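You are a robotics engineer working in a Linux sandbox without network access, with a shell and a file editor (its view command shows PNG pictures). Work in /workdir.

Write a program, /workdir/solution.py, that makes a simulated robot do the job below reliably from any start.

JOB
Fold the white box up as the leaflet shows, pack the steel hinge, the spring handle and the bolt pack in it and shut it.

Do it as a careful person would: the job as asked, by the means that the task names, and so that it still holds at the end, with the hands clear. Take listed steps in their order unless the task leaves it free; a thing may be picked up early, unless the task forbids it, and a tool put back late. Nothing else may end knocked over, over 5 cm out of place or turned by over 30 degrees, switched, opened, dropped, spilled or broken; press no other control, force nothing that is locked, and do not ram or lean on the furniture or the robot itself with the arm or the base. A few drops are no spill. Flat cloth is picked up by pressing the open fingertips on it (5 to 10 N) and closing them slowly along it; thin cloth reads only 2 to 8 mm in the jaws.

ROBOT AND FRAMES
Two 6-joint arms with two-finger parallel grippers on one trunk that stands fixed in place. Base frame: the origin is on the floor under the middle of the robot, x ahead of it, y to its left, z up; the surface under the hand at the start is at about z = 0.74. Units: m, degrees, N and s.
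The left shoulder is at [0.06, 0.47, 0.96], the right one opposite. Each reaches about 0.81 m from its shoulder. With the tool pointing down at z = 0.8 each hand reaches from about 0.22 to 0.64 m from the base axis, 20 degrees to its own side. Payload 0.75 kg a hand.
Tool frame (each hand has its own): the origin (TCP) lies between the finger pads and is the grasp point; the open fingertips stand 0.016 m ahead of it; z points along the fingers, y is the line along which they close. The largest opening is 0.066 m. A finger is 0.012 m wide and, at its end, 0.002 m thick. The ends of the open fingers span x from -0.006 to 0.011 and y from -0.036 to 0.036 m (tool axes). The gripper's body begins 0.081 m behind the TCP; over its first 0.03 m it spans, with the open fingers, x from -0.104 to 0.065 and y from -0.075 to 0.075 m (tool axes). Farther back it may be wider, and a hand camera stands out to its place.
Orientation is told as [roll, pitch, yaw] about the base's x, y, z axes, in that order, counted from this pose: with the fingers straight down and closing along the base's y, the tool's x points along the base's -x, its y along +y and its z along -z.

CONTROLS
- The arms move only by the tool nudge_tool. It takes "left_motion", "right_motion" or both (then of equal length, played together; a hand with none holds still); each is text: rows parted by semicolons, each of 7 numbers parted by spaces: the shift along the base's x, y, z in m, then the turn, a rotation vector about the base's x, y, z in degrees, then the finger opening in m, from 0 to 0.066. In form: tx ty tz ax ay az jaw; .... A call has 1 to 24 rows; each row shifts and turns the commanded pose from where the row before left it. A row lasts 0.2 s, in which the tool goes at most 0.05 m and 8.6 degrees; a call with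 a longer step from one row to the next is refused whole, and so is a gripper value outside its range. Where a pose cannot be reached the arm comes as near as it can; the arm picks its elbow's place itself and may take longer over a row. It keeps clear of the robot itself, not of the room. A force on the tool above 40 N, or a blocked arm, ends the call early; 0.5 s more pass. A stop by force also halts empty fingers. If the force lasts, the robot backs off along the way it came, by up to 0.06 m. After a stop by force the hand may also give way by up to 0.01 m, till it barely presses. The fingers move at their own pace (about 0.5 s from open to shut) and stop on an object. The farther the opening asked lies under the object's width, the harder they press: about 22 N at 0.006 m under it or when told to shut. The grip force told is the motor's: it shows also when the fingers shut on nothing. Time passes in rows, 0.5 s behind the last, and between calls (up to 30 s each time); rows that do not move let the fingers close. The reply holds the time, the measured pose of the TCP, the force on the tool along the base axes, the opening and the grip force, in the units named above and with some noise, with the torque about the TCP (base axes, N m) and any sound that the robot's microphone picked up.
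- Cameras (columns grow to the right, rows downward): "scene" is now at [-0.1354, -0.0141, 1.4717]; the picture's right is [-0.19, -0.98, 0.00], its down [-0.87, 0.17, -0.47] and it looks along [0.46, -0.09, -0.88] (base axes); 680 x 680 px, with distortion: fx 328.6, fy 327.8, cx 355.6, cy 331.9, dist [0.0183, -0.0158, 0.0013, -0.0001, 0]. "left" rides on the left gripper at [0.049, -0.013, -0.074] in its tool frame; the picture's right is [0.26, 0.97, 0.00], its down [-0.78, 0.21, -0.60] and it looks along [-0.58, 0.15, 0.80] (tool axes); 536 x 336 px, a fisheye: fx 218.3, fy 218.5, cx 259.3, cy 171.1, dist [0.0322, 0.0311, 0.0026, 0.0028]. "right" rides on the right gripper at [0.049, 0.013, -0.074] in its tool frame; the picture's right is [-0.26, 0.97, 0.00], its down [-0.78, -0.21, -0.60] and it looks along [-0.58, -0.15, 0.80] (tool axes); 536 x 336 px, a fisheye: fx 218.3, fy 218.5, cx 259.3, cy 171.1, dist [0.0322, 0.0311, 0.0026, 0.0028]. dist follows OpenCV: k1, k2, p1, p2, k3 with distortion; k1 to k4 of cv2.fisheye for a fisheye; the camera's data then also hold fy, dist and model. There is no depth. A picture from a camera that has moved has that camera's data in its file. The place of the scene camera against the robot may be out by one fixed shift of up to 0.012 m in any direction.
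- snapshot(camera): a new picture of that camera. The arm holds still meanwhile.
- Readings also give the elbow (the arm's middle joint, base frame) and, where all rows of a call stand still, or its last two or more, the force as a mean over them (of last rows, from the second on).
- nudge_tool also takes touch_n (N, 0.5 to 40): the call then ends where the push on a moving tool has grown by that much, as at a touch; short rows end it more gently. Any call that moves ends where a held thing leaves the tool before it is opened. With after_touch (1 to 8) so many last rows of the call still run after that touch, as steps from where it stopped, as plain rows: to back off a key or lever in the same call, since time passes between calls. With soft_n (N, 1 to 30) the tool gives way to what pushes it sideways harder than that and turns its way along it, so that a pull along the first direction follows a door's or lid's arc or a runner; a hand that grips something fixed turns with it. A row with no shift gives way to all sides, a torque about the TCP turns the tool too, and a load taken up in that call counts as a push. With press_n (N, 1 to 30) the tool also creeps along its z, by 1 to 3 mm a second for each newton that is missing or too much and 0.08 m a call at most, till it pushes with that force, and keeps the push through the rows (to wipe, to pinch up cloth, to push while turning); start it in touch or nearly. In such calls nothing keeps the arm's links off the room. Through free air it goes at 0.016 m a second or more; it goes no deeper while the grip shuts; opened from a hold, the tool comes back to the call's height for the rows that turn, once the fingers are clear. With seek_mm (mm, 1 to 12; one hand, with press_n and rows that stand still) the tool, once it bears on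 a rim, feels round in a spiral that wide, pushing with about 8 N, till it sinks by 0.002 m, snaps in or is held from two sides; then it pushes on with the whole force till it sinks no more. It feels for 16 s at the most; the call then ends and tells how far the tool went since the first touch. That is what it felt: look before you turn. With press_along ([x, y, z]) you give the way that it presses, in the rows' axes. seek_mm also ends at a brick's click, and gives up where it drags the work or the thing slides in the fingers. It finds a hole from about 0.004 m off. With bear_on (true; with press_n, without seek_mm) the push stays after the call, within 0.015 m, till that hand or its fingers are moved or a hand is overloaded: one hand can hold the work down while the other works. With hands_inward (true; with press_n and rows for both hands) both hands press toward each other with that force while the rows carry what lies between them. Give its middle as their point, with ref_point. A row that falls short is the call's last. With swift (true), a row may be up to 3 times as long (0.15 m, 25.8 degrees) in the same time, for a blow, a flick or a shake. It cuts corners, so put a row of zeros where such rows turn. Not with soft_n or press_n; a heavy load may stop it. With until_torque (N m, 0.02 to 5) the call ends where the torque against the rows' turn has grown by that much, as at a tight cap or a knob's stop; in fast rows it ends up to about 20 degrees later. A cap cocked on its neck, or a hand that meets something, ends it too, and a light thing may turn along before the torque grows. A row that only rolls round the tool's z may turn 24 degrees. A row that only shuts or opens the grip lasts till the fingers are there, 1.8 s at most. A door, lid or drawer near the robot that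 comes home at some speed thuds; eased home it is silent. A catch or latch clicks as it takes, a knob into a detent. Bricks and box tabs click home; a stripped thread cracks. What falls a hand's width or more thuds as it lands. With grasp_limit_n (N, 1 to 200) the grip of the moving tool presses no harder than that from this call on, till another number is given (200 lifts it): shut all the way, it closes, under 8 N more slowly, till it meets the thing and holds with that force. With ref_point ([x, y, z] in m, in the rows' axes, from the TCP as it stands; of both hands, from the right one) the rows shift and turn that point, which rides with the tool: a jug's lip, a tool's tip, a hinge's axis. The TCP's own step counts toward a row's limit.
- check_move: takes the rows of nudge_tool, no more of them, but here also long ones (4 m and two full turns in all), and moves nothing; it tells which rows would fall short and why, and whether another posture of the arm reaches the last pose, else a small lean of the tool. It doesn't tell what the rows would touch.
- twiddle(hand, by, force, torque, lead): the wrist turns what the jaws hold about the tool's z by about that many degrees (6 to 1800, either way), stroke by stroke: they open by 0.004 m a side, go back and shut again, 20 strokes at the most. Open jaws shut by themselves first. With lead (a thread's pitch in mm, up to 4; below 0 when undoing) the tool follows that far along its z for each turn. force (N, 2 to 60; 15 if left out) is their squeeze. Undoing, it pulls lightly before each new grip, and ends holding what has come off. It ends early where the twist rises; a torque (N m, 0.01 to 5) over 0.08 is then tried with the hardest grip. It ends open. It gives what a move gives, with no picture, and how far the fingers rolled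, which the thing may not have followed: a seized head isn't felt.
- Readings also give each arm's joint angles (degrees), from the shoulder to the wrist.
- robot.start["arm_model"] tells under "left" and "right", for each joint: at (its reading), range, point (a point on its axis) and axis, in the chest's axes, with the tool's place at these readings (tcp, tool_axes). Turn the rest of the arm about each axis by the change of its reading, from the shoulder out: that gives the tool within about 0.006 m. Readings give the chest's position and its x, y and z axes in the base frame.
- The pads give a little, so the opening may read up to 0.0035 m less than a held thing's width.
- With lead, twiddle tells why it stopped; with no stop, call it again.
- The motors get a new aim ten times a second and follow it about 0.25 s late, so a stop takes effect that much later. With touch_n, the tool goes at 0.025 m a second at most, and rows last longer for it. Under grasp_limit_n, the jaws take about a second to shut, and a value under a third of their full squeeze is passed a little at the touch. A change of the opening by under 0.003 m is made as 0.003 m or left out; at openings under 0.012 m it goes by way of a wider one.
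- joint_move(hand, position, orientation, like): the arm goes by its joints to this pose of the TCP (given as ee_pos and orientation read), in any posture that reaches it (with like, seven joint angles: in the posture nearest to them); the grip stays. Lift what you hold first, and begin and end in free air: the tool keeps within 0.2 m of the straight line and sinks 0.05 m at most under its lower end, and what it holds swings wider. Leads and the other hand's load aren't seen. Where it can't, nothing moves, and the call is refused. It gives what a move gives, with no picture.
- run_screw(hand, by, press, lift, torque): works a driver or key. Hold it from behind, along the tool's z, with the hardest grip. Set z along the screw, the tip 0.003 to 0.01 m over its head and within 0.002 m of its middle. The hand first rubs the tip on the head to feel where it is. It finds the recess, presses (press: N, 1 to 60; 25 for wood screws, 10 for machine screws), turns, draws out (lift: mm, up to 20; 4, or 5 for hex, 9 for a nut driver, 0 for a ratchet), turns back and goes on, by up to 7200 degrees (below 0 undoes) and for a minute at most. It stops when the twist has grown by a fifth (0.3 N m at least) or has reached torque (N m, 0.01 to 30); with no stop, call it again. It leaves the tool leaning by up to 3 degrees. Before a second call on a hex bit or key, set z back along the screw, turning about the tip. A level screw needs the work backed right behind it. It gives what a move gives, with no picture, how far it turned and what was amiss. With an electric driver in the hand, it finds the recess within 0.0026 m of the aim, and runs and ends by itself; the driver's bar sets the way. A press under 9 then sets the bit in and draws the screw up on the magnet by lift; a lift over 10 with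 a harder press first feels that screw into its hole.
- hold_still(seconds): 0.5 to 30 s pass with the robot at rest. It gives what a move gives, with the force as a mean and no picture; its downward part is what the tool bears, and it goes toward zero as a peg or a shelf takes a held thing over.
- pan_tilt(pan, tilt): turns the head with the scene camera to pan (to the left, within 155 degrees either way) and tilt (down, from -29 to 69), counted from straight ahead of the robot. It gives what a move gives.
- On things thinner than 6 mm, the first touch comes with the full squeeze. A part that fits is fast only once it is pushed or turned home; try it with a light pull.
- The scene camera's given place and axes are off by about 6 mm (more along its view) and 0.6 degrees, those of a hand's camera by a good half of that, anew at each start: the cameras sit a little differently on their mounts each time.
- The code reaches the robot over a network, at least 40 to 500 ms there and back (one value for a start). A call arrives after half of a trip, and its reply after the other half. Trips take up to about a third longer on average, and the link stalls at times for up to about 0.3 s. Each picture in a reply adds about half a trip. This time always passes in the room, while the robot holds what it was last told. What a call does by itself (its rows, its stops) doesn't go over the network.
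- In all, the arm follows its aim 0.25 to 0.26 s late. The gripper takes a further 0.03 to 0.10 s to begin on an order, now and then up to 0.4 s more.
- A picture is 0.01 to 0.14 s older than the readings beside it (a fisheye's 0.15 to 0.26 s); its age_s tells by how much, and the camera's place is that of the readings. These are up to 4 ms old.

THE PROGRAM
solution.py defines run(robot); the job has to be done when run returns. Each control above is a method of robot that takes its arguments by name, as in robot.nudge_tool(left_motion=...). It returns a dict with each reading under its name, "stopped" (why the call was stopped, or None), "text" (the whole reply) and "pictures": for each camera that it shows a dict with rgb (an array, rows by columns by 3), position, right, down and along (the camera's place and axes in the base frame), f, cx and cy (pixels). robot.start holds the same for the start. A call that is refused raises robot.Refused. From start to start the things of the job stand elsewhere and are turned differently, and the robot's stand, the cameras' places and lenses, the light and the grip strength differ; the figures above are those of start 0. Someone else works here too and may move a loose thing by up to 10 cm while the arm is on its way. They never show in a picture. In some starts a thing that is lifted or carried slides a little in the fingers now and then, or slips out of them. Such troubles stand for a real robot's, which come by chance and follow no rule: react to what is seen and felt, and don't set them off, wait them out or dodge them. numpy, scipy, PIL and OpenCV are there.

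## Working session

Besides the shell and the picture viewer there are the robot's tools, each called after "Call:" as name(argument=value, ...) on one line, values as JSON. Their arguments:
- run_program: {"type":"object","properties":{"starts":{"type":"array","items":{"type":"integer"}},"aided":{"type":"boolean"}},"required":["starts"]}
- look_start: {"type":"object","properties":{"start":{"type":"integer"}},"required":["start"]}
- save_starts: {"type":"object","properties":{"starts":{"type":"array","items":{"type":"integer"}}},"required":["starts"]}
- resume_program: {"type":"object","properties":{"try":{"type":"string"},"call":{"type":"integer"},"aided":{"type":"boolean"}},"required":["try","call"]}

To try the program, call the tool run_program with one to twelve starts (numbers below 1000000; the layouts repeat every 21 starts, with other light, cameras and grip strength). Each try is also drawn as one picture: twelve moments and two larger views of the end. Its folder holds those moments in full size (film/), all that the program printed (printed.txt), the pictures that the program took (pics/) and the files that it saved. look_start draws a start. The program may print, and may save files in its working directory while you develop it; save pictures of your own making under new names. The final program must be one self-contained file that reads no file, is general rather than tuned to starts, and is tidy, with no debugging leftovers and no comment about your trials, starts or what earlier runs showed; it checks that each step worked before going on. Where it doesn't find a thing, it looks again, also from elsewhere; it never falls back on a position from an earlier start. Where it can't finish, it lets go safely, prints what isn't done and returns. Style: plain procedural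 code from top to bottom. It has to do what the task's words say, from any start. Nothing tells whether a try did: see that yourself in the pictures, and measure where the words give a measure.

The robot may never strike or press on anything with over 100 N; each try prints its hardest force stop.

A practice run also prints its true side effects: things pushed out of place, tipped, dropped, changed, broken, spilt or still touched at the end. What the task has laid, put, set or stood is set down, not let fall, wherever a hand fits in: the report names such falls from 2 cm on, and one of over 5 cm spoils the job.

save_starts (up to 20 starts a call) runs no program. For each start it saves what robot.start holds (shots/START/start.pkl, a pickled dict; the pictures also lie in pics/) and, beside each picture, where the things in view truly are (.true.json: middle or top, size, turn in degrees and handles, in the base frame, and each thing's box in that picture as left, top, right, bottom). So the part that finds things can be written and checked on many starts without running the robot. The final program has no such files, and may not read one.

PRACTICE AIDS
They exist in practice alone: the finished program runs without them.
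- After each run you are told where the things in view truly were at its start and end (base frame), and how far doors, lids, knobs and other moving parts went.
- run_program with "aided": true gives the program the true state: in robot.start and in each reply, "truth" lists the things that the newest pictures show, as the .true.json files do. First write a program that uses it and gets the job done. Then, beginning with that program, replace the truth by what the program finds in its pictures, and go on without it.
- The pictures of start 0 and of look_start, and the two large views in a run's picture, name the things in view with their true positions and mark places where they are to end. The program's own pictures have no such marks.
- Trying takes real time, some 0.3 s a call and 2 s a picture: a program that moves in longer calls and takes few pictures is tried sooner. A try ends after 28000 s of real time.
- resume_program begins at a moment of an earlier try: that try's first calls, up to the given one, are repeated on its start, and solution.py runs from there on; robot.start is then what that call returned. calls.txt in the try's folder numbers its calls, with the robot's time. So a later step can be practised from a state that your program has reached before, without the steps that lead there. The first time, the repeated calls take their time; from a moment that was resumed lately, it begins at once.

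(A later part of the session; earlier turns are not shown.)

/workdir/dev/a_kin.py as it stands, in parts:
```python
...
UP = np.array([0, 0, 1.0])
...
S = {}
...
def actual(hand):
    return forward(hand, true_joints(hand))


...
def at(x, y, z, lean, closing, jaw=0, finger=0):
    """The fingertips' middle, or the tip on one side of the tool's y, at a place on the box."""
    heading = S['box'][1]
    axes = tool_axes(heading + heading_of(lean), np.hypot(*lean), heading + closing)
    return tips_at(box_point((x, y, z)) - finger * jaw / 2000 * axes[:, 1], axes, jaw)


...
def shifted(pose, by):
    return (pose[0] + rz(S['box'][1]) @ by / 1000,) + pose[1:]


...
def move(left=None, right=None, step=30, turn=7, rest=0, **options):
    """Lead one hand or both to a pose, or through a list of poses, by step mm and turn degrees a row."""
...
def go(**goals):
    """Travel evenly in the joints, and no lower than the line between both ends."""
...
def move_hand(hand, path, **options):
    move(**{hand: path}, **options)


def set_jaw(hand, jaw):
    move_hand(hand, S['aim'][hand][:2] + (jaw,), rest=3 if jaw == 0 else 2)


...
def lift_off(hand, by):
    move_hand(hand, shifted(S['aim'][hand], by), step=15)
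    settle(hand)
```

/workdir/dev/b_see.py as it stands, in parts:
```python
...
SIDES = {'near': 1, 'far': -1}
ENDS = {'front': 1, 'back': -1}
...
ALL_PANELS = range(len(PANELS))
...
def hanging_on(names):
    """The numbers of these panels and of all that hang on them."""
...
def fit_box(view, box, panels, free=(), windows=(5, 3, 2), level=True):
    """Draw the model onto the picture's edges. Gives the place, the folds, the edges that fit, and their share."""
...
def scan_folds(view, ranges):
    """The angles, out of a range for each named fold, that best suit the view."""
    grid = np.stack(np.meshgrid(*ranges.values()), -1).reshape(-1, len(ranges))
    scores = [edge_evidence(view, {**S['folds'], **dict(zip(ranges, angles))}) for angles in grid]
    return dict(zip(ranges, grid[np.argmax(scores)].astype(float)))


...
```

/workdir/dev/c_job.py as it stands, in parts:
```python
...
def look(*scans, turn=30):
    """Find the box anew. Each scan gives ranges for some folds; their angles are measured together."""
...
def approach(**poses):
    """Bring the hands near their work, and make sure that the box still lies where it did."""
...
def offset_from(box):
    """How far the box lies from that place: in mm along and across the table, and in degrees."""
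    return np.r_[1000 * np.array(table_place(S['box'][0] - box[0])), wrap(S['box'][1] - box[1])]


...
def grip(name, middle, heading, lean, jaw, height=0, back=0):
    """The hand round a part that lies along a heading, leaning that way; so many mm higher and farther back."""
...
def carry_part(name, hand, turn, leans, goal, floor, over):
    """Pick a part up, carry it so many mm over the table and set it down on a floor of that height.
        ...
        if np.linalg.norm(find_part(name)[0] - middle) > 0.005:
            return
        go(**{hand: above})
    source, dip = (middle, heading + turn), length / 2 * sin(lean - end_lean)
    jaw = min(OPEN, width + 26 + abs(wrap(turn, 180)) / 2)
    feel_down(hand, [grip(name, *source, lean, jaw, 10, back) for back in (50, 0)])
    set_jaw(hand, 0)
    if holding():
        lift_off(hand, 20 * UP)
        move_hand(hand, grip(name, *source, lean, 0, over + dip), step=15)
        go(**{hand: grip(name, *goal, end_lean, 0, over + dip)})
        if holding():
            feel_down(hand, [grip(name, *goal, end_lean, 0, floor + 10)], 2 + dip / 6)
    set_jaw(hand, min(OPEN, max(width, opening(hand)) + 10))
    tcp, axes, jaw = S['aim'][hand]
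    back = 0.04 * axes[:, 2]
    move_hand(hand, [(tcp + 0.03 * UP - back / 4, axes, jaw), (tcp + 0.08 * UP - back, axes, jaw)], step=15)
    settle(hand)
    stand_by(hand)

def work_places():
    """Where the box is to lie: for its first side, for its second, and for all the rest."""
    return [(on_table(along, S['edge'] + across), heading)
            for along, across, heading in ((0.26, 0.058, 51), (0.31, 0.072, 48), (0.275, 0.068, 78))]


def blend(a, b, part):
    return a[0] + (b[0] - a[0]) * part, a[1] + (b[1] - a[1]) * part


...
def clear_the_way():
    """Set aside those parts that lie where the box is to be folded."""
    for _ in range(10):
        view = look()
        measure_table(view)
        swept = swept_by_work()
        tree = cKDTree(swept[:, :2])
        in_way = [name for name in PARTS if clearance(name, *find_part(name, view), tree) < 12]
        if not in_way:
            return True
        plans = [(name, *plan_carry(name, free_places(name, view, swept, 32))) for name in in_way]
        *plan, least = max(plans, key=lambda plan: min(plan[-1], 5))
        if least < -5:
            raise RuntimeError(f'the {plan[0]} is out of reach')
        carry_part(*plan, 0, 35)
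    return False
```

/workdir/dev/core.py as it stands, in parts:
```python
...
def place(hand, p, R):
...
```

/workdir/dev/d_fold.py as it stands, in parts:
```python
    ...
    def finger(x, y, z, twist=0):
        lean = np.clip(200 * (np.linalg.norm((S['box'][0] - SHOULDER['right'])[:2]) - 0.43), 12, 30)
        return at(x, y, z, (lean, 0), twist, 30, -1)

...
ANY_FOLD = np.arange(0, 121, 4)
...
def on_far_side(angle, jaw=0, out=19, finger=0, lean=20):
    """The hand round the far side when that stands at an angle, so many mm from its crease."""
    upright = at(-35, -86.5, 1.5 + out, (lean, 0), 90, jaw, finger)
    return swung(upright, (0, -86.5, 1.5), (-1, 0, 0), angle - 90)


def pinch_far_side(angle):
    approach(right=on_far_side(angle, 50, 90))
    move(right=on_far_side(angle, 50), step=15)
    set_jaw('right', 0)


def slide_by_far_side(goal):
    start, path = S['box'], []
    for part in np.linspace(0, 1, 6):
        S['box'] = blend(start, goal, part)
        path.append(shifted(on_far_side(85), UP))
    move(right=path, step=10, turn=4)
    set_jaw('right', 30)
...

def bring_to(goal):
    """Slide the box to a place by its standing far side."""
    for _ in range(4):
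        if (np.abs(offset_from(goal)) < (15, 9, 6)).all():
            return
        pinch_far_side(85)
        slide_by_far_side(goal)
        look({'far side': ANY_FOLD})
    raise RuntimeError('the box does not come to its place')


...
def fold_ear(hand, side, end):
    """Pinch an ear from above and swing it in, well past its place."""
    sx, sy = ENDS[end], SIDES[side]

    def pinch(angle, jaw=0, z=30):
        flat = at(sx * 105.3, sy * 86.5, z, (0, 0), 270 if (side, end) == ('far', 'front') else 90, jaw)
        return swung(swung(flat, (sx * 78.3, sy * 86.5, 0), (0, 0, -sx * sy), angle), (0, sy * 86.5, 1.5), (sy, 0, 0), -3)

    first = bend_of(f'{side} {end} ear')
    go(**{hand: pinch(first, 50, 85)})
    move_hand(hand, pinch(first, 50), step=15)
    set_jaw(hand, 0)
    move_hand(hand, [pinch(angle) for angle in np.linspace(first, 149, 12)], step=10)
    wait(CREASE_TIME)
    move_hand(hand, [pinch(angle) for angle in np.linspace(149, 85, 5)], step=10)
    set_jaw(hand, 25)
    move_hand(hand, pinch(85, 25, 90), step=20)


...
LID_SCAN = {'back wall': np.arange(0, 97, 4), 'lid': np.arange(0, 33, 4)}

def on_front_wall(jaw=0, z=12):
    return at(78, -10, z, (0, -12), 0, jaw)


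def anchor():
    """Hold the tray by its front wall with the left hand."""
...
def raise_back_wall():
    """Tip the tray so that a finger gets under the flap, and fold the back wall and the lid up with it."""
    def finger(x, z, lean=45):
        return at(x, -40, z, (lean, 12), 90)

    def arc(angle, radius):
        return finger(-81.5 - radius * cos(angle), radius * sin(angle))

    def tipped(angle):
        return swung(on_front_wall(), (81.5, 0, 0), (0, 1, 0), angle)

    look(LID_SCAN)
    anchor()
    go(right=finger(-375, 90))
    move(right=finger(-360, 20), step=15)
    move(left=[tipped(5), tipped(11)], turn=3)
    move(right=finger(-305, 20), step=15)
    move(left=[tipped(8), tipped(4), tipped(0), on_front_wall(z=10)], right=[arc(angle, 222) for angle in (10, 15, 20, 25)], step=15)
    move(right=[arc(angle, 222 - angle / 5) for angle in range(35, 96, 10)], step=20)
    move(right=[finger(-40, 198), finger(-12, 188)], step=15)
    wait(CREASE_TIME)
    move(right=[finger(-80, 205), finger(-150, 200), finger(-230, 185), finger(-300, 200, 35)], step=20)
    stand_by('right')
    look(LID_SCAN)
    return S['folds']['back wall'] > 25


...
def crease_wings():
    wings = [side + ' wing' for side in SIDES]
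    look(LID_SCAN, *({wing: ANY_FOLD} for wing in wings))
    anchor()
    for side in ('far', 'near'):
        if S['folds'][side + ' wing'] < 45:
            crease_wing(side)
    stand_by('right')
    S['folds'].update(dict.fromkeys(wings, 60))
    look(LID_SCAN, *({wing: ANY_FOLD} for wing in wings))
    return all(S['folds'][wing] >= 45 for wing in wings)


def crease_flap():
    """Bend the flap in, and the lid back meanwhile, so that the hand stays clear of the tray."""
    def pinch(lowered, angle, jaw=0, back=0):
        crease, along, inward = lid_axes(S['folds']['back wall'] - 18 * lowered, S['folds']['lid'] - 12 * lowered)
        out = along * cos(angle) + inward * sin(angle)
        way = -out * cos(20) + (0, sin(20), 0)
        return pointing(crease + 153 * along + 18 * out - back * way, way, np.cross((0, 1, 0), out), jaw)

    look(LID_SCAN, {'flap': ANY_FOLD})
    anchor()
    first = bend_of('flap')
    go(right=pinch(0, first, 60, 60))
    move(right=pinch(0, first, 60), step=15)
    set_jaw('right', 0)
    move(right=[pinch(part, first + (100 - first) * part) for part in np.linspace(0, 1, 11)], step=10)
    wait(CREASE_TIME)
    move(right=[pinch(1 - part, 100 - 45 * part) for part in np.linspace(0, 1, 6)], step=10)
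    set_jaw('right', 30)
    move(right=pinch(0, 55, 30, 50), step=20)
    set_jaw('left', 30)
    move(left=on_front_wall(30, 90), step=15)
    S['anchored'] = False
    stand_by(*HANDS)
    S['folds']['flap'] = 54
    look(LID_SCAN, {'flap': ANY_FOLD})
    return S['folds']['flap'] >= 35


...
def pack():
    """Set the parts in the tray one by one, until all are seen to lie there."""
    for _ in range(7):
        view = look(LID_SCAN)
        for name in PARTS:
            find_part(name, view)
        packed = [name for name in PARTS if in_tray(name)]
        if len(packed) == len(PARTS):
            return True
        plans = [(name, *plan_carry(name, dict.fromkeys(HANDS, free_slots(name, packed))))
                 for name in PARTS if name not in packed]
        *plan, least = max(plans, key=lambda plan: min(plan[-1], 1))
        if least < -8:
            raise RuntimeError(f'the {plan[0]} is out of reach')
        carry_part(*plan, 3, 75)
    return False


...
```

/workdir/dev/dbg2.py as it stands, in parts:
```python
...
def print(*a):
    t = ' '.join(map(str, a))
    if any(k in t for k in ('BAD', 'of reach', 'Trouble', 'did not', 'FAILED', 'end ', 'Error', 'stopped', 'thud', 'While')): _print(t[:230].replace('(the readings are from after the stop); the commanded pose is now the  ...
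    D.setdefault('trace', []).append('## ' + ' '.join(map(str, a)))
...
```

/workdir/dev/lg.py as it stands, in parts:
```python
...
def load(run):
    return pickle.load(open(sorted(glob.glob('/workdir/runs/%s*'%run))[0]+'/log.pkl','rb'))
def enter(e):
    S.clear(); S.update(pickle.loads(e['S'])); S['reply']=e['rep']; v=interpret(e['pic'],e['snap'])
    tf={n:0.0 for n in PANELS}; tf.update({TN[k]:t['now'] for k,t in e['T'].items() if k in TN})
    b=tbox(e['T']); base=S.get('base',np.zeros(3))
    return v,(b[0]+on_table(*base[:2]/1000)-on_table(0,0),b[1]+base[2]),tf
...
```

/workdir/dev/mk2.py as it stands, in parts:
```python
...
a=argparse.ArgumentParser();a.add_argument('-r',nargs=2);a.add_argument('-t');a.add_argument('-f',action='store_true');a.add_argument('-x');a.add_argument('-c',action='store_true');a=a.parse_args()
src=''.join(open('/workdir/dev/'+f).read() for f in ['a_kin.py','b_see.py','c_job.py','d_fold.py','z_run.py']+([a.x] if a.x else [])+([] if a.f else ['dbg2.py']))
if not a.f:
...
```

```bash
cd /workdir/dev; cat tr.sh; ls ../runs | tail -14; ./tr.sh 070_start133 '== pack' 50 230
```

```text
#!/bin/bash
# tr.sh RUN [from-pattern] [lines] : compact trace
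for d in /workdir/runs/$1*; do echo "=== $(basename $d)"; awk -v pat="${2:-.}" '$0~pat{p=1} p' $d/trace.txt | head -${3:-60} | sed -E 's/ RB[0-9]+ LB[0-9]+//; s/ +/ /g; s/ \| r [^|]*$/&/' | cut -c1-${4:-150}; done
067_start9
068_start19
069_start11
069_start18
069_start4
069_start8
070_start111
070_start133
070_start157
070_start180
070_start21
070_start43
070_start65
070_start87
=== 070_start133
## == pack 383
## 384 look s 1,-1,0 BW~20 LID~12 | s280 n270 a76 RS89 LS89 RF90 LF90 FW90 WT82 IW97 BW39 LID11 LW61 RW59 FL54
385 s280 n270 a76 RS89 LS89 RF90 LF90 FW90 WT82 IW97 BW22 LID11 LW61 RW59 FL54 | r -197,-244,116 e -3,2,-5 F -7,9,-2 j66 L-0
388 s280 n270 a76 RS89 LS89 RF90 LF90 FW90 WT82 IW97 BW22 LID11 LW61 RW59 FL54 | r -199,-239,6 e -3,2,-5 F -0,0,2 j48 L-0
389 s280 n270 a76 RS89 LS89 RF90 LF90 FW90 WT82 IW97 BW22 LID11 LW61 RW59 FL54 | r -199,-239,-0 e -3,2,-11 F -1,-1,2 j48 L-0
390 s280 n270 a76 RS89 LS89 RF90 LF90 FW90 WT82 IW97 BW22 LID11 LW61 RW59 FL54 | r -199,-239,-1 e -3,2,-12 F -2,3,5 j23 L-0
391 s280 n270 a76 RS89 LS89 RF90 LF90 FW90 WT82 IW97 BW22 LID11 LW61 RW59 FL54 | r -200,-237,15 e -4,4,-16 F 1,-1,-5 j23 L-1
393 s280 n270 a76 RS89 LS89 RF90 LF90 FW90 WT82 IW97 BW22 LID11 LW61 RW59 FL54 | r -199,-239,68 e -3,2,-8 F 3,-4,-4 j23 L-1
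394 s280 n270 a76 RS89 LS89 RF90 LF90 FW90 WT82 IW97 BW22 LID11 LW61 RW59 FL54 | r -35,6,67 e -1,2,-9 F 5,-2,-4 j23 L-1
395 s280 n270 a76 RS89 LS89 RF90 LF90 FW90 WT82 IW97 BW22 LID11 LW61 RW59 FL54 | r -36,7,9 e -2,3,-5 F 1,-0,1 j23 L-0
396 s280 n270 a76 RS89 LS89 RF90 LF90 FW90 WT82 IW97 BW22 LID11 LW61 RW59 FL54 | r -36,7,4 e -2,3,-10 F -0,1,3 j23 L-0
397 s280 n270 a76 RS89 LS89 RF90 LF90 FW90 WT82 IW97 BW22 LID11 LW61 RW59 FL54 | r -37,7,1 e -3,3,-13 F -6,2,2 j33 L-1
398 s280 n270 a76 RS89 LS89 RF90 LF90 FW90 WT82 IW97 BW22 LID11 LW61 RW59 FL54 | r -36,5,122 e -2,1,-12 F -0,-0,-4 j33 L-1
400 s280 n270 a76 RS89 LS89 RF90 LF90 FW90 WT82 IW97 BW22 LID11 LW61 RW59 FL54 | r -407,-9,245 e -0,1,4 F 4,-2,2 j66 L8
## 400 carry spring handle right (0, (0, 0)) to 251,289 was off -6,0
## 401 look s 0,-1,0 BW~24 LID~8 | s280 n270 a76 RS89 LS89 RF90 LF90 FW90 WT82 IW97 BW22 LID11 LW61 RW59 FL54
402 s280 n270 a76 RS89 LS89 RF90 LF90 FW90 WT82 IW97 BW22 LID11 LW61 RW59 FL54 | r -126,-237,114 e -2,-0,-6 F -6,6,0 j66 L11
405 s280 n270 a76 RS89 LS89 RF90 LF90 FW90 WT82 IW97 BW22 LID11 LW61 RW59 FL54 | r -103,-255,14 e 0,2,-2 F -8,8,5 j42 L13
406 s280 n270 a76 RS89 LS89 RF90 LF90 FW90 WT82 IW97 BW22 LID11 LW61 RW59 FL54 | r -103,-256,14 e 0,2,-2 F -7,9,5 j42 L13
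407 s280 n270 a76 RS89 LS89 RF90 LF90 FW90 WT82 IW97 BW22 LID11 LW61 RW59 FL54 | r -102,-256,14 e 1,1,-2 F -1,2,3 j17 L14
408 s280 n270 a76 RS89 LS89 RF90 LF90 FW90 WT82 IW97 BW22 LID11 LW61 RW59 FL54 | r -107,-252,21 e -3,5,-14 F 5,-5,-6 j17 L12
410 s280 n270 a76 RS89 LS89 RF90 LF90 FW90 WT82 IW97 BW22 LID11 LW61 RW59 FL54 | r -107,-253,66 e -4,4,-15 F 0,-1,-6 j17 L12
411 s243 n189 a86 RS89 LS89 RF90 LF90 FW90 WT82 IW97 BW22 LID11 LW61 RW59 FL54 | r 23,-32,67 e -5,3,-14 F 6,-2,-5 j17 L18
412 s243 n189 a86 RS89 LS90 RF90 LF90 FW90 WT83 IW97 BW22 LID11 LW61 RW59 FL54 | r 25,-35,14 e -3,-0,-5 F -6,1,6 j17 L19
413 s243 n189 a86 RS89 LS90 RF90 LF90 FW90 WT83 IW97 BW22 LID11 LW61 RW59 FL54 | r 25,-35,14 e -3,-0,-5 F -1,0,4 j17 L19
414 s240 n186 a86 RS89 LS90 RF90 LF90 FW90 WT83 IW96 BW21 LID11 LW61 RW59 FL54 | r 25,-35,14 e -3,-0,-5 F 2,-1,2 j27 L19
415 s239 n185 a86 RS89 LS90 RF90 LF90 FW90 WT83 IW96 BW21 LID11 LW61 RW59 FL54 | r 15,-34,133 e 0,1,-4 F 1,-0,-4 j27 L19
417 s239 n185 a86 RS89 LS90 RF90 LF90 FW90 WT83 IW96 BW21 LID11 LW61 RW59 FL54 | r -408,-12,242 e -2,-0,2 F 2,-3,1 j66 L8
## 417 carry steel hinge right (0, (20, 20)) to 316,291 was off -2,-2
## 418 look s -0,-2,0 BW~28 LID~0 | s239 n185 a86 RS89 LS90 RF90 LF90 FW90 WT83 IW96 BW21 LID11 LW61 RW59 FL54
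419 s239 n185 a86 RS89 LS90 RF90 LF90 FW90 WT83 IW96 BW21 LID11 LW61 RW59 FL54 | l 25,-152,114 e 2,-1,1 F 6,10,-1 j66 L-26
422 s239 n185 a86 RS89 LS90 RF90 LF90 FW90 WT83 IW96 BW21 LID11 LW61 RW59 FL54 | l -21,-128,18 e -1,-2,0 F 6,8,3 j52 L-27
423 s239 n185 a86 RS89 LS90 RF90 LF90 FW90 WT83 IW96 BW21 LID11 LW61 RW59 FL54 | l -21,-129,12 e -1,-2,-6 F 5,7,3 j52 L-27
424 s239 n185 a86 RS89 LS90 RF90 LF90 FW90 WT83 IW96 BW21 LID11 LW61 RW59 FL54 | l -24,-129,13 e -3,-3,-5 F 6,6,4 j17 L-28
425 s239 n185 a86 RS89 LS90 RF90 LF90 FW90 WT83 IW96 BW21 LID11 LW61 RW59 FL54 | l -20,-127,23 e 0,-1,-14 F -8,-11,-8 j17 L-27
427 s239 n185 a86 RS89 LS90 RF90 LF90 FW90 WT83 IW96 BW21 LID11 LW61 RW59 FL54 | l -19,-127,82 e 1,-0,-8 F -3,-2,-7 j17 L-26
429 s239 n185 a86 RS89 LS90 RF90 LF90 FW90 WT83 IW96 BW21 LID11 LW61 RW59 FL54 | l 28,-36,84 e 0,-1,-5 F -7,-6,-4 j17 L20
430 s239 n185 a86 RS89 LS90 RF90 LF90 FW90 WT83 IW96 BW21 LID11 LW61 RW59 FL54 | l 27,-36,18 e -1,-1,-1 F -1,-0,-1 j17 L20
431 s239 n185 a86 RS89 LS90 RF90 LF90 FW90 WT83 IW96 BW21 LID11 LW61 RW59 FL54 | l 27,-37,15 e -1,-2,-4 F -1,1,9 j17 L20
432 s239 n185 a86 RS89 LS90 RF90 LF90 FW90 WT83 IW96 BW21 LID11 LW61 RW59 FL54 | l 27,-37,15 e -1,-2,-4 F -4,-2,0 j27 L20
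433 s239 n185 a86 RS89 LS90 RF90 LF90 FW90 WT83 IW96 BW21 LID11 LW61 RW59 FL54 | l 14,-35,128 e -0,-0,-8 F -0,-1,-4 j27 L20
435 s239 n185 a86 RS89 LS90 RF90 LF90 FW90 WT83 IW96 BW21 LID11 LW61 RW59 FL54 | l 269,19,227 e -2,-1,7 F -2,-5,1 j66 L-5
## 435 carry steel hinge left (160, (32, 20)) to 277,198 was off -0,-1
## Trouble while trying to pack: the bolt pack is out of reach
438 s239 n185 a86 RS89 LS90 RF90 LF90 FW90 WT83 IW96 BW21 LID11 LW61 RW59 FL54 | l 270,19,224 e -2,-1,4 F 0,0,3 j66 L-5
440 s239 n185 a86 RS89 LS90 RF90 LF90 FW90 WT83 IW96 BW21 LID11 LW61 RW59 FL54 | r -428,-31,238 e -1,1,-2 F -1,3,-1 j66 L5
## Trouble while trying to pack: the bolt pack is out of reach
443 s239 n185 a86 RS89 LS90 RF90 LF90 FW90 WT83 IW96 BW21 LID11 LW61 RW59 FL54 | l 271,18,223 e -0,-2,3 F -1,-1,2 j66 L-5
445 s239 n185 a86 RS89 LS90 RF90 LF90 FW90 WT83 IW96 BW21 LID11 LW61 RW59 FL54 | r -427,-31,238 e -0,1,-2 F -0,1,2 j66 L6
## Trouble while trying to pack: the bolt pack is out of reach
```

```bash
cd /workdir/dev; ./tr.sh 070_start87 '== fold_back_ears' 24 230;  ./tr.sh 070_start87 '== raise_back_wall' 20 230; for r in 069_start4 069_start8 069_start11 069_start18 070_start21 070_start43 070_start65 070_start133 070_start157 070_start180; do echo $r $(./tr.sh $r '== crease_inner_wall' 3 230 | grep -o 'RF.*LB[0-9]*' | head -1); done
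```

```text
=== 070_start87
## == fold_back_ears 205
## 206 look s -1,-0,0 RB~0 LB~0 | s274 n257 a77 RS83 LS82 RF82 LF85
207 s274 n257 a77 RS83 LS82 RF82 LF85 | l 113,-43,93 e -2,-3,2 F 2,6,1 j0 L-20
209 s274 n257 a77 RS83 LS82 RF82 LF85 | l 114,-42,6 e -1,-2,0 F -0,1,3 j0 L-20
210 s274 n257 a77 RS83 LS82 RF82 LF85 | l 113,-43,2 e -2,-2,-4 F 5,8,14 j0 L-20
211 s274 n258 a77 RS83 LS82 RF82 LF85 | r -105,92,85 e -0,1,0 F -5,1,0 j50 L-0
212 s274 n258 a77 RS83 LS82 RF82 LF85 | r -107,89,28 e -2,1,-2 F 2,0,1 j50 L-0
213 s274 n258 a77 RS86 LS82 RF82 LF85 | r -107,87,27 e -2,-1,-3 F 0,-1,2 j2 L-0
214 s270 n262 a78 RS85 LS82 RF82 LF85 RB143 | r -58,67,29 e -3,-7,-2 F -6,0,2 j2 L-0
216 s270 n259 a77 RS86 LS82 RF82 LF85 RB86 | r -83,59,29 e -2,-2,-2 F 5,-3,-0 j2 L-0
217 s270 n259 a77 RS83 LS82 RF82 LF85 RB85 | r -82,59,29 e -2,-2,-2 F 5,-1,-2 j25 L-0
218 s270 n259 a77 RS83 LS82 RF82 LF85 RB85 | r -81,63,89 e -1,-1,-3 F 1,-0,-4 j25 L-0
219 s270 n259 a77 RS83 LS82 RF82 LF85 RB85 | r -106,-91,83 e -1,0,-2 F -7,4,1 j50 L-0
220 s270 n259 a77 RS83 LS82 RF82 LF85 RB85 | r -107,-88,26 e -2,-0,-4 F 1,-1,1 j50 L-0
221 s270 n259 a77 RS83 LS86 RF82 LF85 RB85 | r -107,-88,26 e -2,0,-4 F -4,2,5 j2 L-0
222 s275 n257 a76 RS83 LS80 RF82 LF85 | r -60,-74,28 e -5,-0,-3 F -12,7,3 j3 L-1
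224 s276 n256 a75 RS83 LS84 RF82 LF85 | r -81,-63,28 e -1,-2,-3 F 10,-6,-2 j2 L0
225 s276 n256 a75 RS83 LS82 RF82 LF85 | r -83,-62,27 e -2,-1,-5 F 8,-4,-3 j25 L-0
226 s276 n256 a75 RS83 LS82 RF82 LF85 | r -82,-62,86 e -1,2,-5 F 1,-1,-3 j25 L-0
227 s275 n255 a75 RS83 LS82 RF82 LF85 | l 114,-41,88 e -2,-2,-8 F -1,-0,-3 j0 L-20
229 s275 n255 a75 RS83 LS82 RF82 LF85 | l 275,143,226 e 1,-0,6 F -2,-4,0 j66 L-4 | r -410,-8,242 e -1,1,2 F 2,-4,2 j66 L8
## 230 look s -1,-0,0 RB~84 LB~84 | s275 n255 a75 RS83 LS82 RF82 LF85
## == crease_inner_wall 230
## 231 look s -1,-0,1 | s275 n255 a75 RS83 LS82 RF82 LF85
=== 070_start87
## == raise_back_wall 283
## 284 look s 0,-1,0 BW~0 LID~0 | s287 n262 a71 RS90 LS90 RF90 LF90 FW90 WT81 IW98
285 s287 n262 a71 RS90 LS90 RF90 LF90 FW90 WT81 IW98 | l 77,-12,82 e -1,-2,2 F 3,5,2 j40 L-0
287 s287 n262 a71 RS90 LS90 RF90 LF90 FW90 WT81 IW98 | l 78,-12,14 e -0,-2,2 F -1,-1,3 j40 L-0
288 s288 n261 a71 RS90 LS90 RF90 LF90 FW90 WT82 IW98 | l 78,-12,12 e 0,-2,0 F 1,-1,4 j8 L0
289 s288 n261 a71 RS90 LS90 RF90 LF90 FW90 WT82 IW98 | r -376,-39,89 e -0,1,-1 F 1,-1,3 j0 L44
290 s288 n261 a71 RS90 LS90 RF90 LF90 FW90 WT82 IW98 | r -360,-42,19 e -0,-2,-0 F -0,2,2 j0 L44
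291 s289 n261 a71 TILT11 RS90 LS90 RF90 LF90 FW90 WT82 IW98 | l 81,-12,12 e 0,-2,-0 F -4,-6,-5 j8 L-11
292 s289 n261 a71 TILT11 RS90 LS90 RF90 LF90 FW90 WT82 IW98 | r -306,-43,19 e -1,-2,-1 F -2,2,4 j0 L44
293 s288 n264 a71 TILT2 RS90 LS90 RF90 LF90 FW90 WT83 IW97 LID14 FL3 | l 78,-15,12 e 0,-5,2 F 3,6,2 j8 L-0 | r -285,-43,95 e -2,-2,1 F -0,-1,-6 j0 L45
294 s290 n264 a72 TILT2 RS90 LS89 RF90 LF90 FW90 WT83 IW97 LID82 FL2 | r -67,-42,198 e -3,-2,-4 F -5,3,0 j0 L44
295 s290 n264 a72 TILT2 RS90 LS89 RF90 LF90 FW90 WT83 IW97 LID100 FL2 | r -14,-42,183 e -2,-2,-4 F -6,2,1 j0 L44
297 s289 n265 a72 TILT1 RS90 LS89 RF90 LF90 FW90 WT83 IW97 BW9 LID103 | r -301,-39,201 e -1,1,1 F 4,-4,-1 j0 L35
298 s289 n265 a71 RS90 LS89 RF90 LF90 FW90 WT83 IW97 BW9 LID103 | r -417,-42,243 e -1,1,2 F 2,-3,1 j66 L9
## 299 look s 1,1,1 BW~28(BAD) LID~32 | s289 n265 a71 RS90 LS89 RF90 LF90 FW90 WT83 IW97 BW9 LID103
## == crease_wings 299
## 300 look s 1,1,1 BW~28(BAD) LID~32 RW~0 LW~120 | s289 n265 a71 RS90 LS89 RF90 LF90 FW90 WT83 IW97 BW9 LID103
301 s288 n266 a71 RS90 LS89 RF90 LF90 FW90 WT83 IW97 BW9 LID103 | r -236,109,214 e 1,-1,-1 F -1,1,0 j60 L26
302 s288 n266 a71 RS90 LS89 RF90 LF90 FW90 WT83 IW97 BW9 LID55 | r -185,108,122 e -0,-1,-1 F -4,1,1 j60 L26
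303 s288 n266 a71 RS90 LS89 RF90 LF90 FW90 WT83 IW97 BW9 LID56 | r -184,110,122 e 0,0,-1 F -4,2,0 j2 L26
069_start4
069_start8
069_start11
069_start18
070_start21
070_start43
070_start65
070_start133
070_start157
070_start180
```

```bash
cd /workdir/runs; for r in 069_start4 069_start8 069_start11 069_start18 070_start21 070_start43 070_start65 070_start87 070_start133 070_start157 070_start180; do echo $r $(grep -A1 '== raise_back_wall' $r/trace.txt | tail -1 | cut -d'|' -f2) // $(grep -B1 '== crease_wings' $r/trace.txt | head -1 | grep -o 'RB[0-9]* LB[0-9]* FW.*') // $(awk '/== fold_back_ears/{p=1} /== crease_inner/{p=0} p' $r/trace.txt | grep -o '[RL]B1[0-9][0-9]' | tr '\n' ' '); done
```

```text
069_start4 s289 n267 a72 RS89 LS90 RF90 LF90 RB84 LB84 FW90 WT82 IW98 // RB86 LB86 FW90 WT83 IW98 BW43 LID28 // RB141 LB142
069_start8 s290 n262 a71 RS90 LS90 RF90 LF90 RB84 LB83 FW90 WT80 IW99 // RB86 LB86 FW90 WT82 IW99 BW43 LID27 // RB142 LB139
069_start11 s293 n267 a74 RS90 LS90 RF90 LF90 RB84 LB85 FW90 WT80 IW99 // RB86 LB86 FW90 WT82 IW99 BW43 LID27 // RB141 LB142
069_start18 s293 n269 a73 RS89 LS89 RF90 LF90 RB84 LB84 FW90 WT80 IW99 // RB85 LB85 FW90 WT81 IW99 BW43 LID28 // RB142 LB142
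070_start21 s296 n264 a73 RS90 LS90 RF90 LF90 RB84 LB84 FW90 WT81 IW98 // RB86 LB86 FW90 WT83 IW98 BW42 LID27 // RB142 LB142
070_start43 s285 n268 a72 RS89 LS89 RF90 LF90 RB85 LB84 FW90 WT80 IW99 // RB86 LB86 FW90 WT82 IW99 BW43 LID11 // RB143 LB141
070_start65 s290 n263 a73 RS89 LS89 RF90 LF90 RB86 LB82 FW90 WT80 IW99 // RB86 LB85 FW90 WT82 IW99 BW42 LID28 // RB145 LB138
070_start87 s287 n262 a71 RS90 LS90 RF90 LF90 RB85 LB82 FW90 WT81 IW98 // RB85 LB83 FW90 WT83 IW97 BW9 LID103 // RB143 LB139
070_start133 s283 n264 a76 RS89 LS89 RF90 LF90 RB84 LB83 FW90 WT80 IW99 // RB85 LB85 FW90 WT82 IW99 BW43 LID28 // RB142 LB140
070_start157 s286 n269 a73 RS89 LS89 RF90 LF90 RB84 LB85 FW90 WT80 IW99 // RB85 LB85 FW90 WT82 IW99 BW43 LID27 // RB142 LB142
070_start180 s296 n267 a74 RS90 LS90 RF90 LF90 RB83 LB84 FW90 WT81 IW98 // RB86 LB86 FW90 WT82 IW98 BW43 LID28 // RB141 LB141
```

```bash
cd /workdir/dev; cp -r /workdir/dev /tmp/dev_bak_0940; python3 - <<'E'
import re
p='d_fold.py'; s=open(p).read()
def rep(a,b,cnt=1):
    global s
    assert s.count(a)==cnt,(a,s.count(a)); s=s.replace(a,b)
rep('''    """Pinch an ear from above and swing it in, well past its place."""
    sx, sy = ENDS[end], SIDES[side]

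    def pinch(angle, jaw=0, z=30):
        flat = at(sx * 105.3, sy * 86.5, z,''','''    """Pinch an ear from above and swing it in, well past its place; a back one farther, lest it jam the back wall."""
    sx, sy = ENDS[end], SIDES[side]
    radius, last = (27, 149) if end == 'front' else (36, 156)

    def pinch(angle, jaw=0, z=30):
        flat = at(sx * (78.3 + radius), sy * 86.5, z,''')
rep("np.linspace(first, 149, 12)","np.linspace(first, last, 12)")
rep("np.linspace(149, 85, 5)","np.linspace(last, 85, 5)")
rep('''def pinch_far_side(angle):
    approach(right=on_far_side(angle, 50, 90))
    move(right=on_far_side(angle, 50), step=15)
    set_jaw('right', 0)


def slide_by_far_side(goal):
    start, path = S['box'], []
    for part in np.linspace(0, 1, 6):
        S['box'] = blend(start, goal, part)
        path.append(shifted(on_far_side(85), UP))
''','''def pinch_far_side(angle, out=19):
    approach(right=on_far_side(angle, 50, 90))
    move(right=on_far_side(angle, 50, out), step=15)
    set_jaw('right', 0)


def slide_by_far_side(goal, out=19):
    start, path = S['box'], []
    for part in np.linspace(0, 1, 6):
        S['box'] = blend(start, goal, part)
        path.append(shifted(on_far_side(85, 0, out), UP))
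''')
rep('''def bring_to(goal):
    """Slide the box to a place by its standing far side."""
    for _ in range(4):
        if (np.abs(offset_from(goal)) < (15, 9, 6)).all():
            return
        pinch_far_side(85)
        slide_by_far_side(goal)
''','''def bring_to(goal, out=19):
    """Slide the box to a place by its standing far side, pinched so many mm from its crease."""
    for _ in range(4):
        if (np.abs(offset_from(goal)) < (15, 9, 6)).all():
            return
        pinch_far_side(85, out)
        slide_by_far_side(goal, out)
''')
rep('''def on_front_wall(jaw=0, z=12):''','''def measure_lid(*scans):
    """Measure the open lid, and first put the tray back in its place should it have strayed."""
    view = look(LID_SCAN, *scans)
    if S['anchored'] or (np.abs(offset_from(work_places()[2])) < (45, 28, 15)).all():
        return view
    bring_to(work_places()[2], 34)
    return look(LID_SCAN, *scans)


def on_front_wall(jaw=0, z=12):''')
rep('''    look(LID_SCAN)
    anchor()
    go(right=finger(-375, 90))''','''    measure_lid()
    anchor()
    go(right=finger(-375, 90))''')
rep('''    look(LID_SCAN, *({wing: ANY_FOLD} for wing in wings))
    anchor()''','''    measure_lid(*({wing: ANY_FOLD} for wing in wings))
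    anchor()''')
rep('''    look(LID_SCAN, {'flap': ANY_FOLD})
    anchor()''','''    measure_lid({'flap': ANY_FOLD})
    anchor()''')
rep("        view = look(LID_SCAN)\n","        view = measure_lid()\n")
rep("        carry_part(*plan, 3, 75)","        carry_part(*plan, 3, 68)")
open(p,'w').write(s)
p='c_job.py'; s=open(p).read()
rep('''        lift_off(hand, 20 * UP)
        move_hand(hand, grip(name, *source, lean, 0, over + dip), step=15)
        go(**{hand: grip(name, *goal, end_lean, 0, over + dip)})
''','''        low, height = actual(hand)[0][2], over + dip
        lift_off(hand, 20 * UP)
        move_hand(hand, grip(name, *source, lean, 0, height), step=15)
        height += height - 1000 * (actual(hand)[0][2] - low)
        move_hand(hand, grip(name, *source, lean, 0, height), step=15)
        go(**{hand: grip(name, *goal, end_lean, 0, height)})
''')
rep("carry_part(*plan, 0, 35)","carry_part(*plan, 0, 30)")
open(p,'w').write(s)
E
grep -n "def tuck_wings" -A 12 d_fold.py
```

```text
499:def tuck_wings():
500-    """Lift the lid from behind, squeeze both wings in by its corners and lower it till they are between the sides."""
501-    def both(*places):
502-        return {'left': [on_wing('near', *place) for place in places], 'right': [on_wing('far', *place) for place in places]}
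503-
504-    look(LID_SCAN)
505-    approach(left=on_wing('near', 88, 18, 125, 25), right=behind_lid(25, 10, 225, 30, 52))
506-    move(right=[behind_lid(25, 10, 205, -35, 52), behind_lid(25, 10, 135, -25, 52)], step=20)
507-    move(right=[behind_lid(wall, 12, 135, -10, 52) for wall in (45, 60, 75)], step=20)
508-    move(right=[behind_lid(88, 15, 125), behind_lid(92, 22, 115)], step=20)
509-    wait(CREASE_TIME / 2)
510-    move(right=behind_lid(75, 14, 115, -25), step=20)
511-    go(right=on_wing('far', 75, 14, 35, 25))
```

```bash
cd /workdir/dev; cat lg.py t23.py
```

```text
exec(open('/workdir/dev/tb.py').read())
def load(run):
    return pickle.load(open(sorted(glob.glob('/workdir/runs/%s*'%run))[0]+'/log.pkl','rb'))
def enter(e):
    S.clear(); S.update(pickle.loads(e['S'])); S['reply']=e['rep']; v=interpret(e['pic'],e['snap'])
    tf={n:0.0 for n in PANELS}; tf.update({TN[k]:t['now'] for k,t in e['T'].items() if k in TN})
    b=tbox(e['T']); base=S.get('base',np.zeros(3))
    return v,(b[0]+on_table(*base[:2]/1000)-on_table(0,0),b[1]+base[2]),tf
def crop(view,at,z=4,size=(150,110)):
    c=project(view,at)-np.array(size)/2
    return cv2.warpAffine(view['rgb'][:,:,::-1].copy(),np.array([[z,0,-z*c[0]],[0,z,-z*c[1]]]),(size[0]*z,size[1]*z),flags=cv2.INTER_CUBIC)
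exec(open('lg.py').read())
ims=[]
for run in sys.argv[1:]:
  for e in load(run):
    if e['step'] not in ('tuck_flap','press_lid','tuck_wings') or e['snap']!='scene': continue
    v,b,tf=enter(e)
    if tf['lid']<50 or np.linalg.norm(actual('left')[0]-STANDBY['left'][0])>0.05: continue
    S['box']=fit_box(v,S['box'],[n for n in ALL_PANELS if n not in hanging_on(['back wall'])])[0]
    S['folds'].update({'near wing':90,'far wing':90})
    S['folds'].update(scan_folds(v,{'back wall': (88, 84), 'lid': np.arange(30, 97, 3), 'flap': (94, 66, 54, 40)}))
    f=S['folds']; print(run,e['n'],'true BW%.0f LID%.0f FL%.0f'%(tf['back wall'],tf['lid'],tf['flap']),'got',f['back wall'],f['lid'],f['flap'],'|',' '.join('%d:%.0f'%(a,edge_evidence(v,{**f,'flap':a})) for a in (92,72,63,54,45,36,27,18,9)),'| NW',' '.join('%d:%.0f'%(a,edge_evidence(v,{**f,'near wing':a})) for a in (92,40,25)),'| FW',' '.join('%d:%.0f'%(a,edge_evidence(v,{**f,'far wing':a})) for a in (92,40,25)))
    ims.append(crop(v,b[0]+0.04*UP,4,(100,90)))
sheet(ims[:12],4)
```

```bash
cd /workdir/dev; cat > t26.py <<'E'
exec(open('lg.py').read())
import time
for run in sys.argv[1:]:
  es=[e for e in load(run) if e['step']=='raise_back_wall' and e['snap']=='scene']
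  if not es: continue
  e=es[-1]; v,b,tf=enter(e); t=time.time()
  S['box']=fit_box(v,S['box'],[n for n in ALL_PANELS if n not in hanging_on(['back wall'])])[0]
  r=scan_folds(v,{'back wall': np.arange(0, 61, 4), 'lid': np.arange(0, 111, 5)})
  print(run,'true',tf['back wall'],tf['lid'],r,'%.1f'%(time.time()-t))
E
python3 t26.py 069_start4 069_start8 069_start11 069_start18 070_start21 070_start43 070_start65 070_start87 070_start133 070_start157 070_start180
```

```text
069_start4 true 42.7 27.7 {'back wall': np.float64(40.0), 'lid': np.float64(15.0)} 1.4
069_start8 true 42.8 27.3 {'back wall': np.float64(40.0), 'lid': np.float64(15.0)} 1.4
069_start11 true 42.6 27.2 {'back wall': np.float64(36.0), 'lid': np.float64(20.0)} 1.4
069_start18 true 42.7 27.8 {'back wall': np.float64(36.0), 'lid': np.float64(20.0)} 1.4
070_start21 true 42.5 27.3 {'back wall': np.float64(40.0), 'lid': np.float64(15.0)} 1.1
070_start43 true 42.6 11.4 {'back wall': np.float64(40.0), 'lid': np.float64(15.0)} 1.2
070_start65 true 42.3 28.0 {'back wall': np.float64(44.0), 'lid': np.float64(10.0)} 1.2
070_start87 true 8.7 103.0 {'back wall': np.float64(4.0), 'lid': np.float64(60.0)} 1.4
070_start133 true 42.7 27.9 {'back wall': np.float64(40.0), 'lid': np.float64(15.0)} 1.4
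070_start157 true 42.7 27.2 {'back wall': np.float64(36.0), 'lid': np.float64(20.0)} 1.3
070_start180 true 42.7 27.5 {'back wall': np.float64(44.0), 'lid': np.float64(10.0)} 1.4
```

```bash
cd /workdir/dev; python3 - <<'E'
p='d_fold.py'; s=open(p).read()
a='''    look(LID_SCAN)
    return S['folds']['back wall'] > 25
'''
assert a in s
s=s.replace(a,'''    look({'back wall': np.arange(0, 61, 4), 'lid': np.arange(0, 111, 5)})
    return S['folds']['back wall'] > 25
''')
open(p,'w').write(s)
E
./mk2.py -r 070_start87 fold_back_ears -t fold_back_ears,crease_inner_wall,raise_front_wall,roll_front,raise_back_wall
```

```text
try 070_start87 call 205 407.2
```

Call:
resume_program(try="070_start87", call=205, aided=true)

```text
start 87: the program ran to its end; ended at 637 s after 95 calls; force stops 0; side effects: kit box front is still touched; kit box inner is still touched; picture: runs/071_start87/film.png
truly, at the start (base frame, m): white box middle [0.341, -0.291, 0.741], turned 134.0 degrees; steel hinge middle [0.477, 0.04, 0.749], turned -159.0 degrees; white box inside top [0.34, -0.292, 0.743], turned 134.0 degrees; spring handle middle [0.52, -0.04, 0.752], turned -131.0 degrees; bolt pack middle [0.642, -0.121, 0.75], turned -121.0 degrees; white box front wall middle [0.419, -0.216, 0.741], turned to -0.0 degrees (shut 90.0, open 0.0); white box wall top middle [0.441, -0.195, 0.741], turned to -0.0 degrees (shut 90.0, open 0.0); white box left side middle [0.42, -0.373, 0.741], turned to -0.0 degrees (shut 90.0, open 0.0); white box left front ear middle [0.497, -0.298, 0.741], turned to -0.0 degrees (shut 90.0, open 0.0); white box inner wall middle [0.462, -0.175, 0.741], turned to -0.0 degrees (shut 90.0, open 0.0); white box right side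 middle [0.263, -0.209, 0.741], turned to -0.0 degrees (shut 90.0, open 0.0); white box right front ear middle [0.341, -0.135, 0.741], turned to -0.0 degrees (shut 90.0, open 0.0); white box back wall middle [0.263, -0.366, 0.741], turned to -0.0 degrees (shut 90.0, open 0.0); white box left back ear middle [0.342, -0.447, 0.741], turned to 0.0 degrees (shut 90.0, open 0.0); leaflet middle [0.585, -0.447, 0.873], turned -141.0 degrees; white box right back ear middle [0.185, -0.284, 0.741], turned to 0.0 degrees (shut 90.0, open 0.0)
truly, at the end (base frame, m): white box middle [0.392, 0.017, 0.742], turned 162.0 degrees; steel hinge middle [0.589, 0.214, 0.749], turned 154.0 degrees; white box inside top [0.391, 0.016, 0.743], turned 162.0 degrees; spring handle middle [0.599, -0.228, 0.752], turned -156.0 degrees; bolt pack middle [0.642, -0.121, 0.75], turned -121.0 degrees; white box inner wall middle [0.414, 0.089, 0.769], turned to 97.6 degrees (shut 90.0, open 0.0); white box front wall middle [0.416, 0.095, 0.768], turned to 89.6 degrees (shut 90.0, open 0.0); white box wall top middle [0.415, 0.092, 0.795], turned to 82.9 degrees (shut 90.0, open 0.0); white box left front ear middle [0.47, 0.075, 0.768], turned to 89.6 degrees (shut 90.0, open 0.0); white box right front ear middle [0.361, 0.11, 0.768], turned to 89.6 degrees (shut 90.0, open 0.0); white box left side middle [0.474, -0.009, 0.768], turned to 89.4 degrees (shut 90.0, open 0.0); white box right side middle [0.309, 0.044, 0.768], turned to 89.5 degrees (shut 90.0, open 0.0); white box left back ear middle [0.422, -0.075, 0.769], turned to 88.2 degrees (shut 90.0, open 0.0); white box right back ear middle [0.313, -0.039, 0.768], turned to 90.0 degrees (shut 90.0, open 0.0); white box back wall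 middle [0.361, -0.079, 0.76], turned to 42.6 degrees (shut 90.0, open 0.0); white box lid flap middle [0.324, -0.195, 0.92], turned to 1.2 degrees (shut 90.0, open 0.0)
truly, parts that move: white box front wall turns from 90 (shut) to 0 (open) degrees: -0 at the start, -0 to 90.5 on the way, 89.6 at the end; white box wall top turns from 90 (shut) to 0 (open) degrees: -0 at the start, -0 to 101.7 on the way, 82.9 at the end; white box left side turns from 90 (shut) to 0 (open) degrees: -0 at the start, -0 to 137.7 on the way, 89.4 at the end; white box left front ear turns from 90 (shut) to 0 (open) degrees: -0 at the start, -6.3 to 144.1 on the way, 89.6 at the end; white box inner wall turns from 90 (shut) to 0 (open) degrees: -0 at the start, -0 to 110.9 on the way, 97.6 at the end; white box right side turns from 90 (shut) to 0 (open) degrees: -0 at the start, -6.5 to 140.3 on the way, 89.5 at the end; white box right front ear turns from 90 (shut) to 0 (open) degrees: -0 at the start, -11.7 to 138.5 on the way, 89.6 at the end; white box back wall turns from 90 (shut) to 0 (open) degrees: -0 at the start, -0.7 to 90.5 on the way, 42.6 at the end
end 300 s288 n264 a72 RS90 LS89 RF90 LF90 RB90 LB88 FW90 WT83 IW98 BW43 LID27 click, click
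```

```bash
cd /workdir/dev; ./mk2.py
```

```text
(no output)
```

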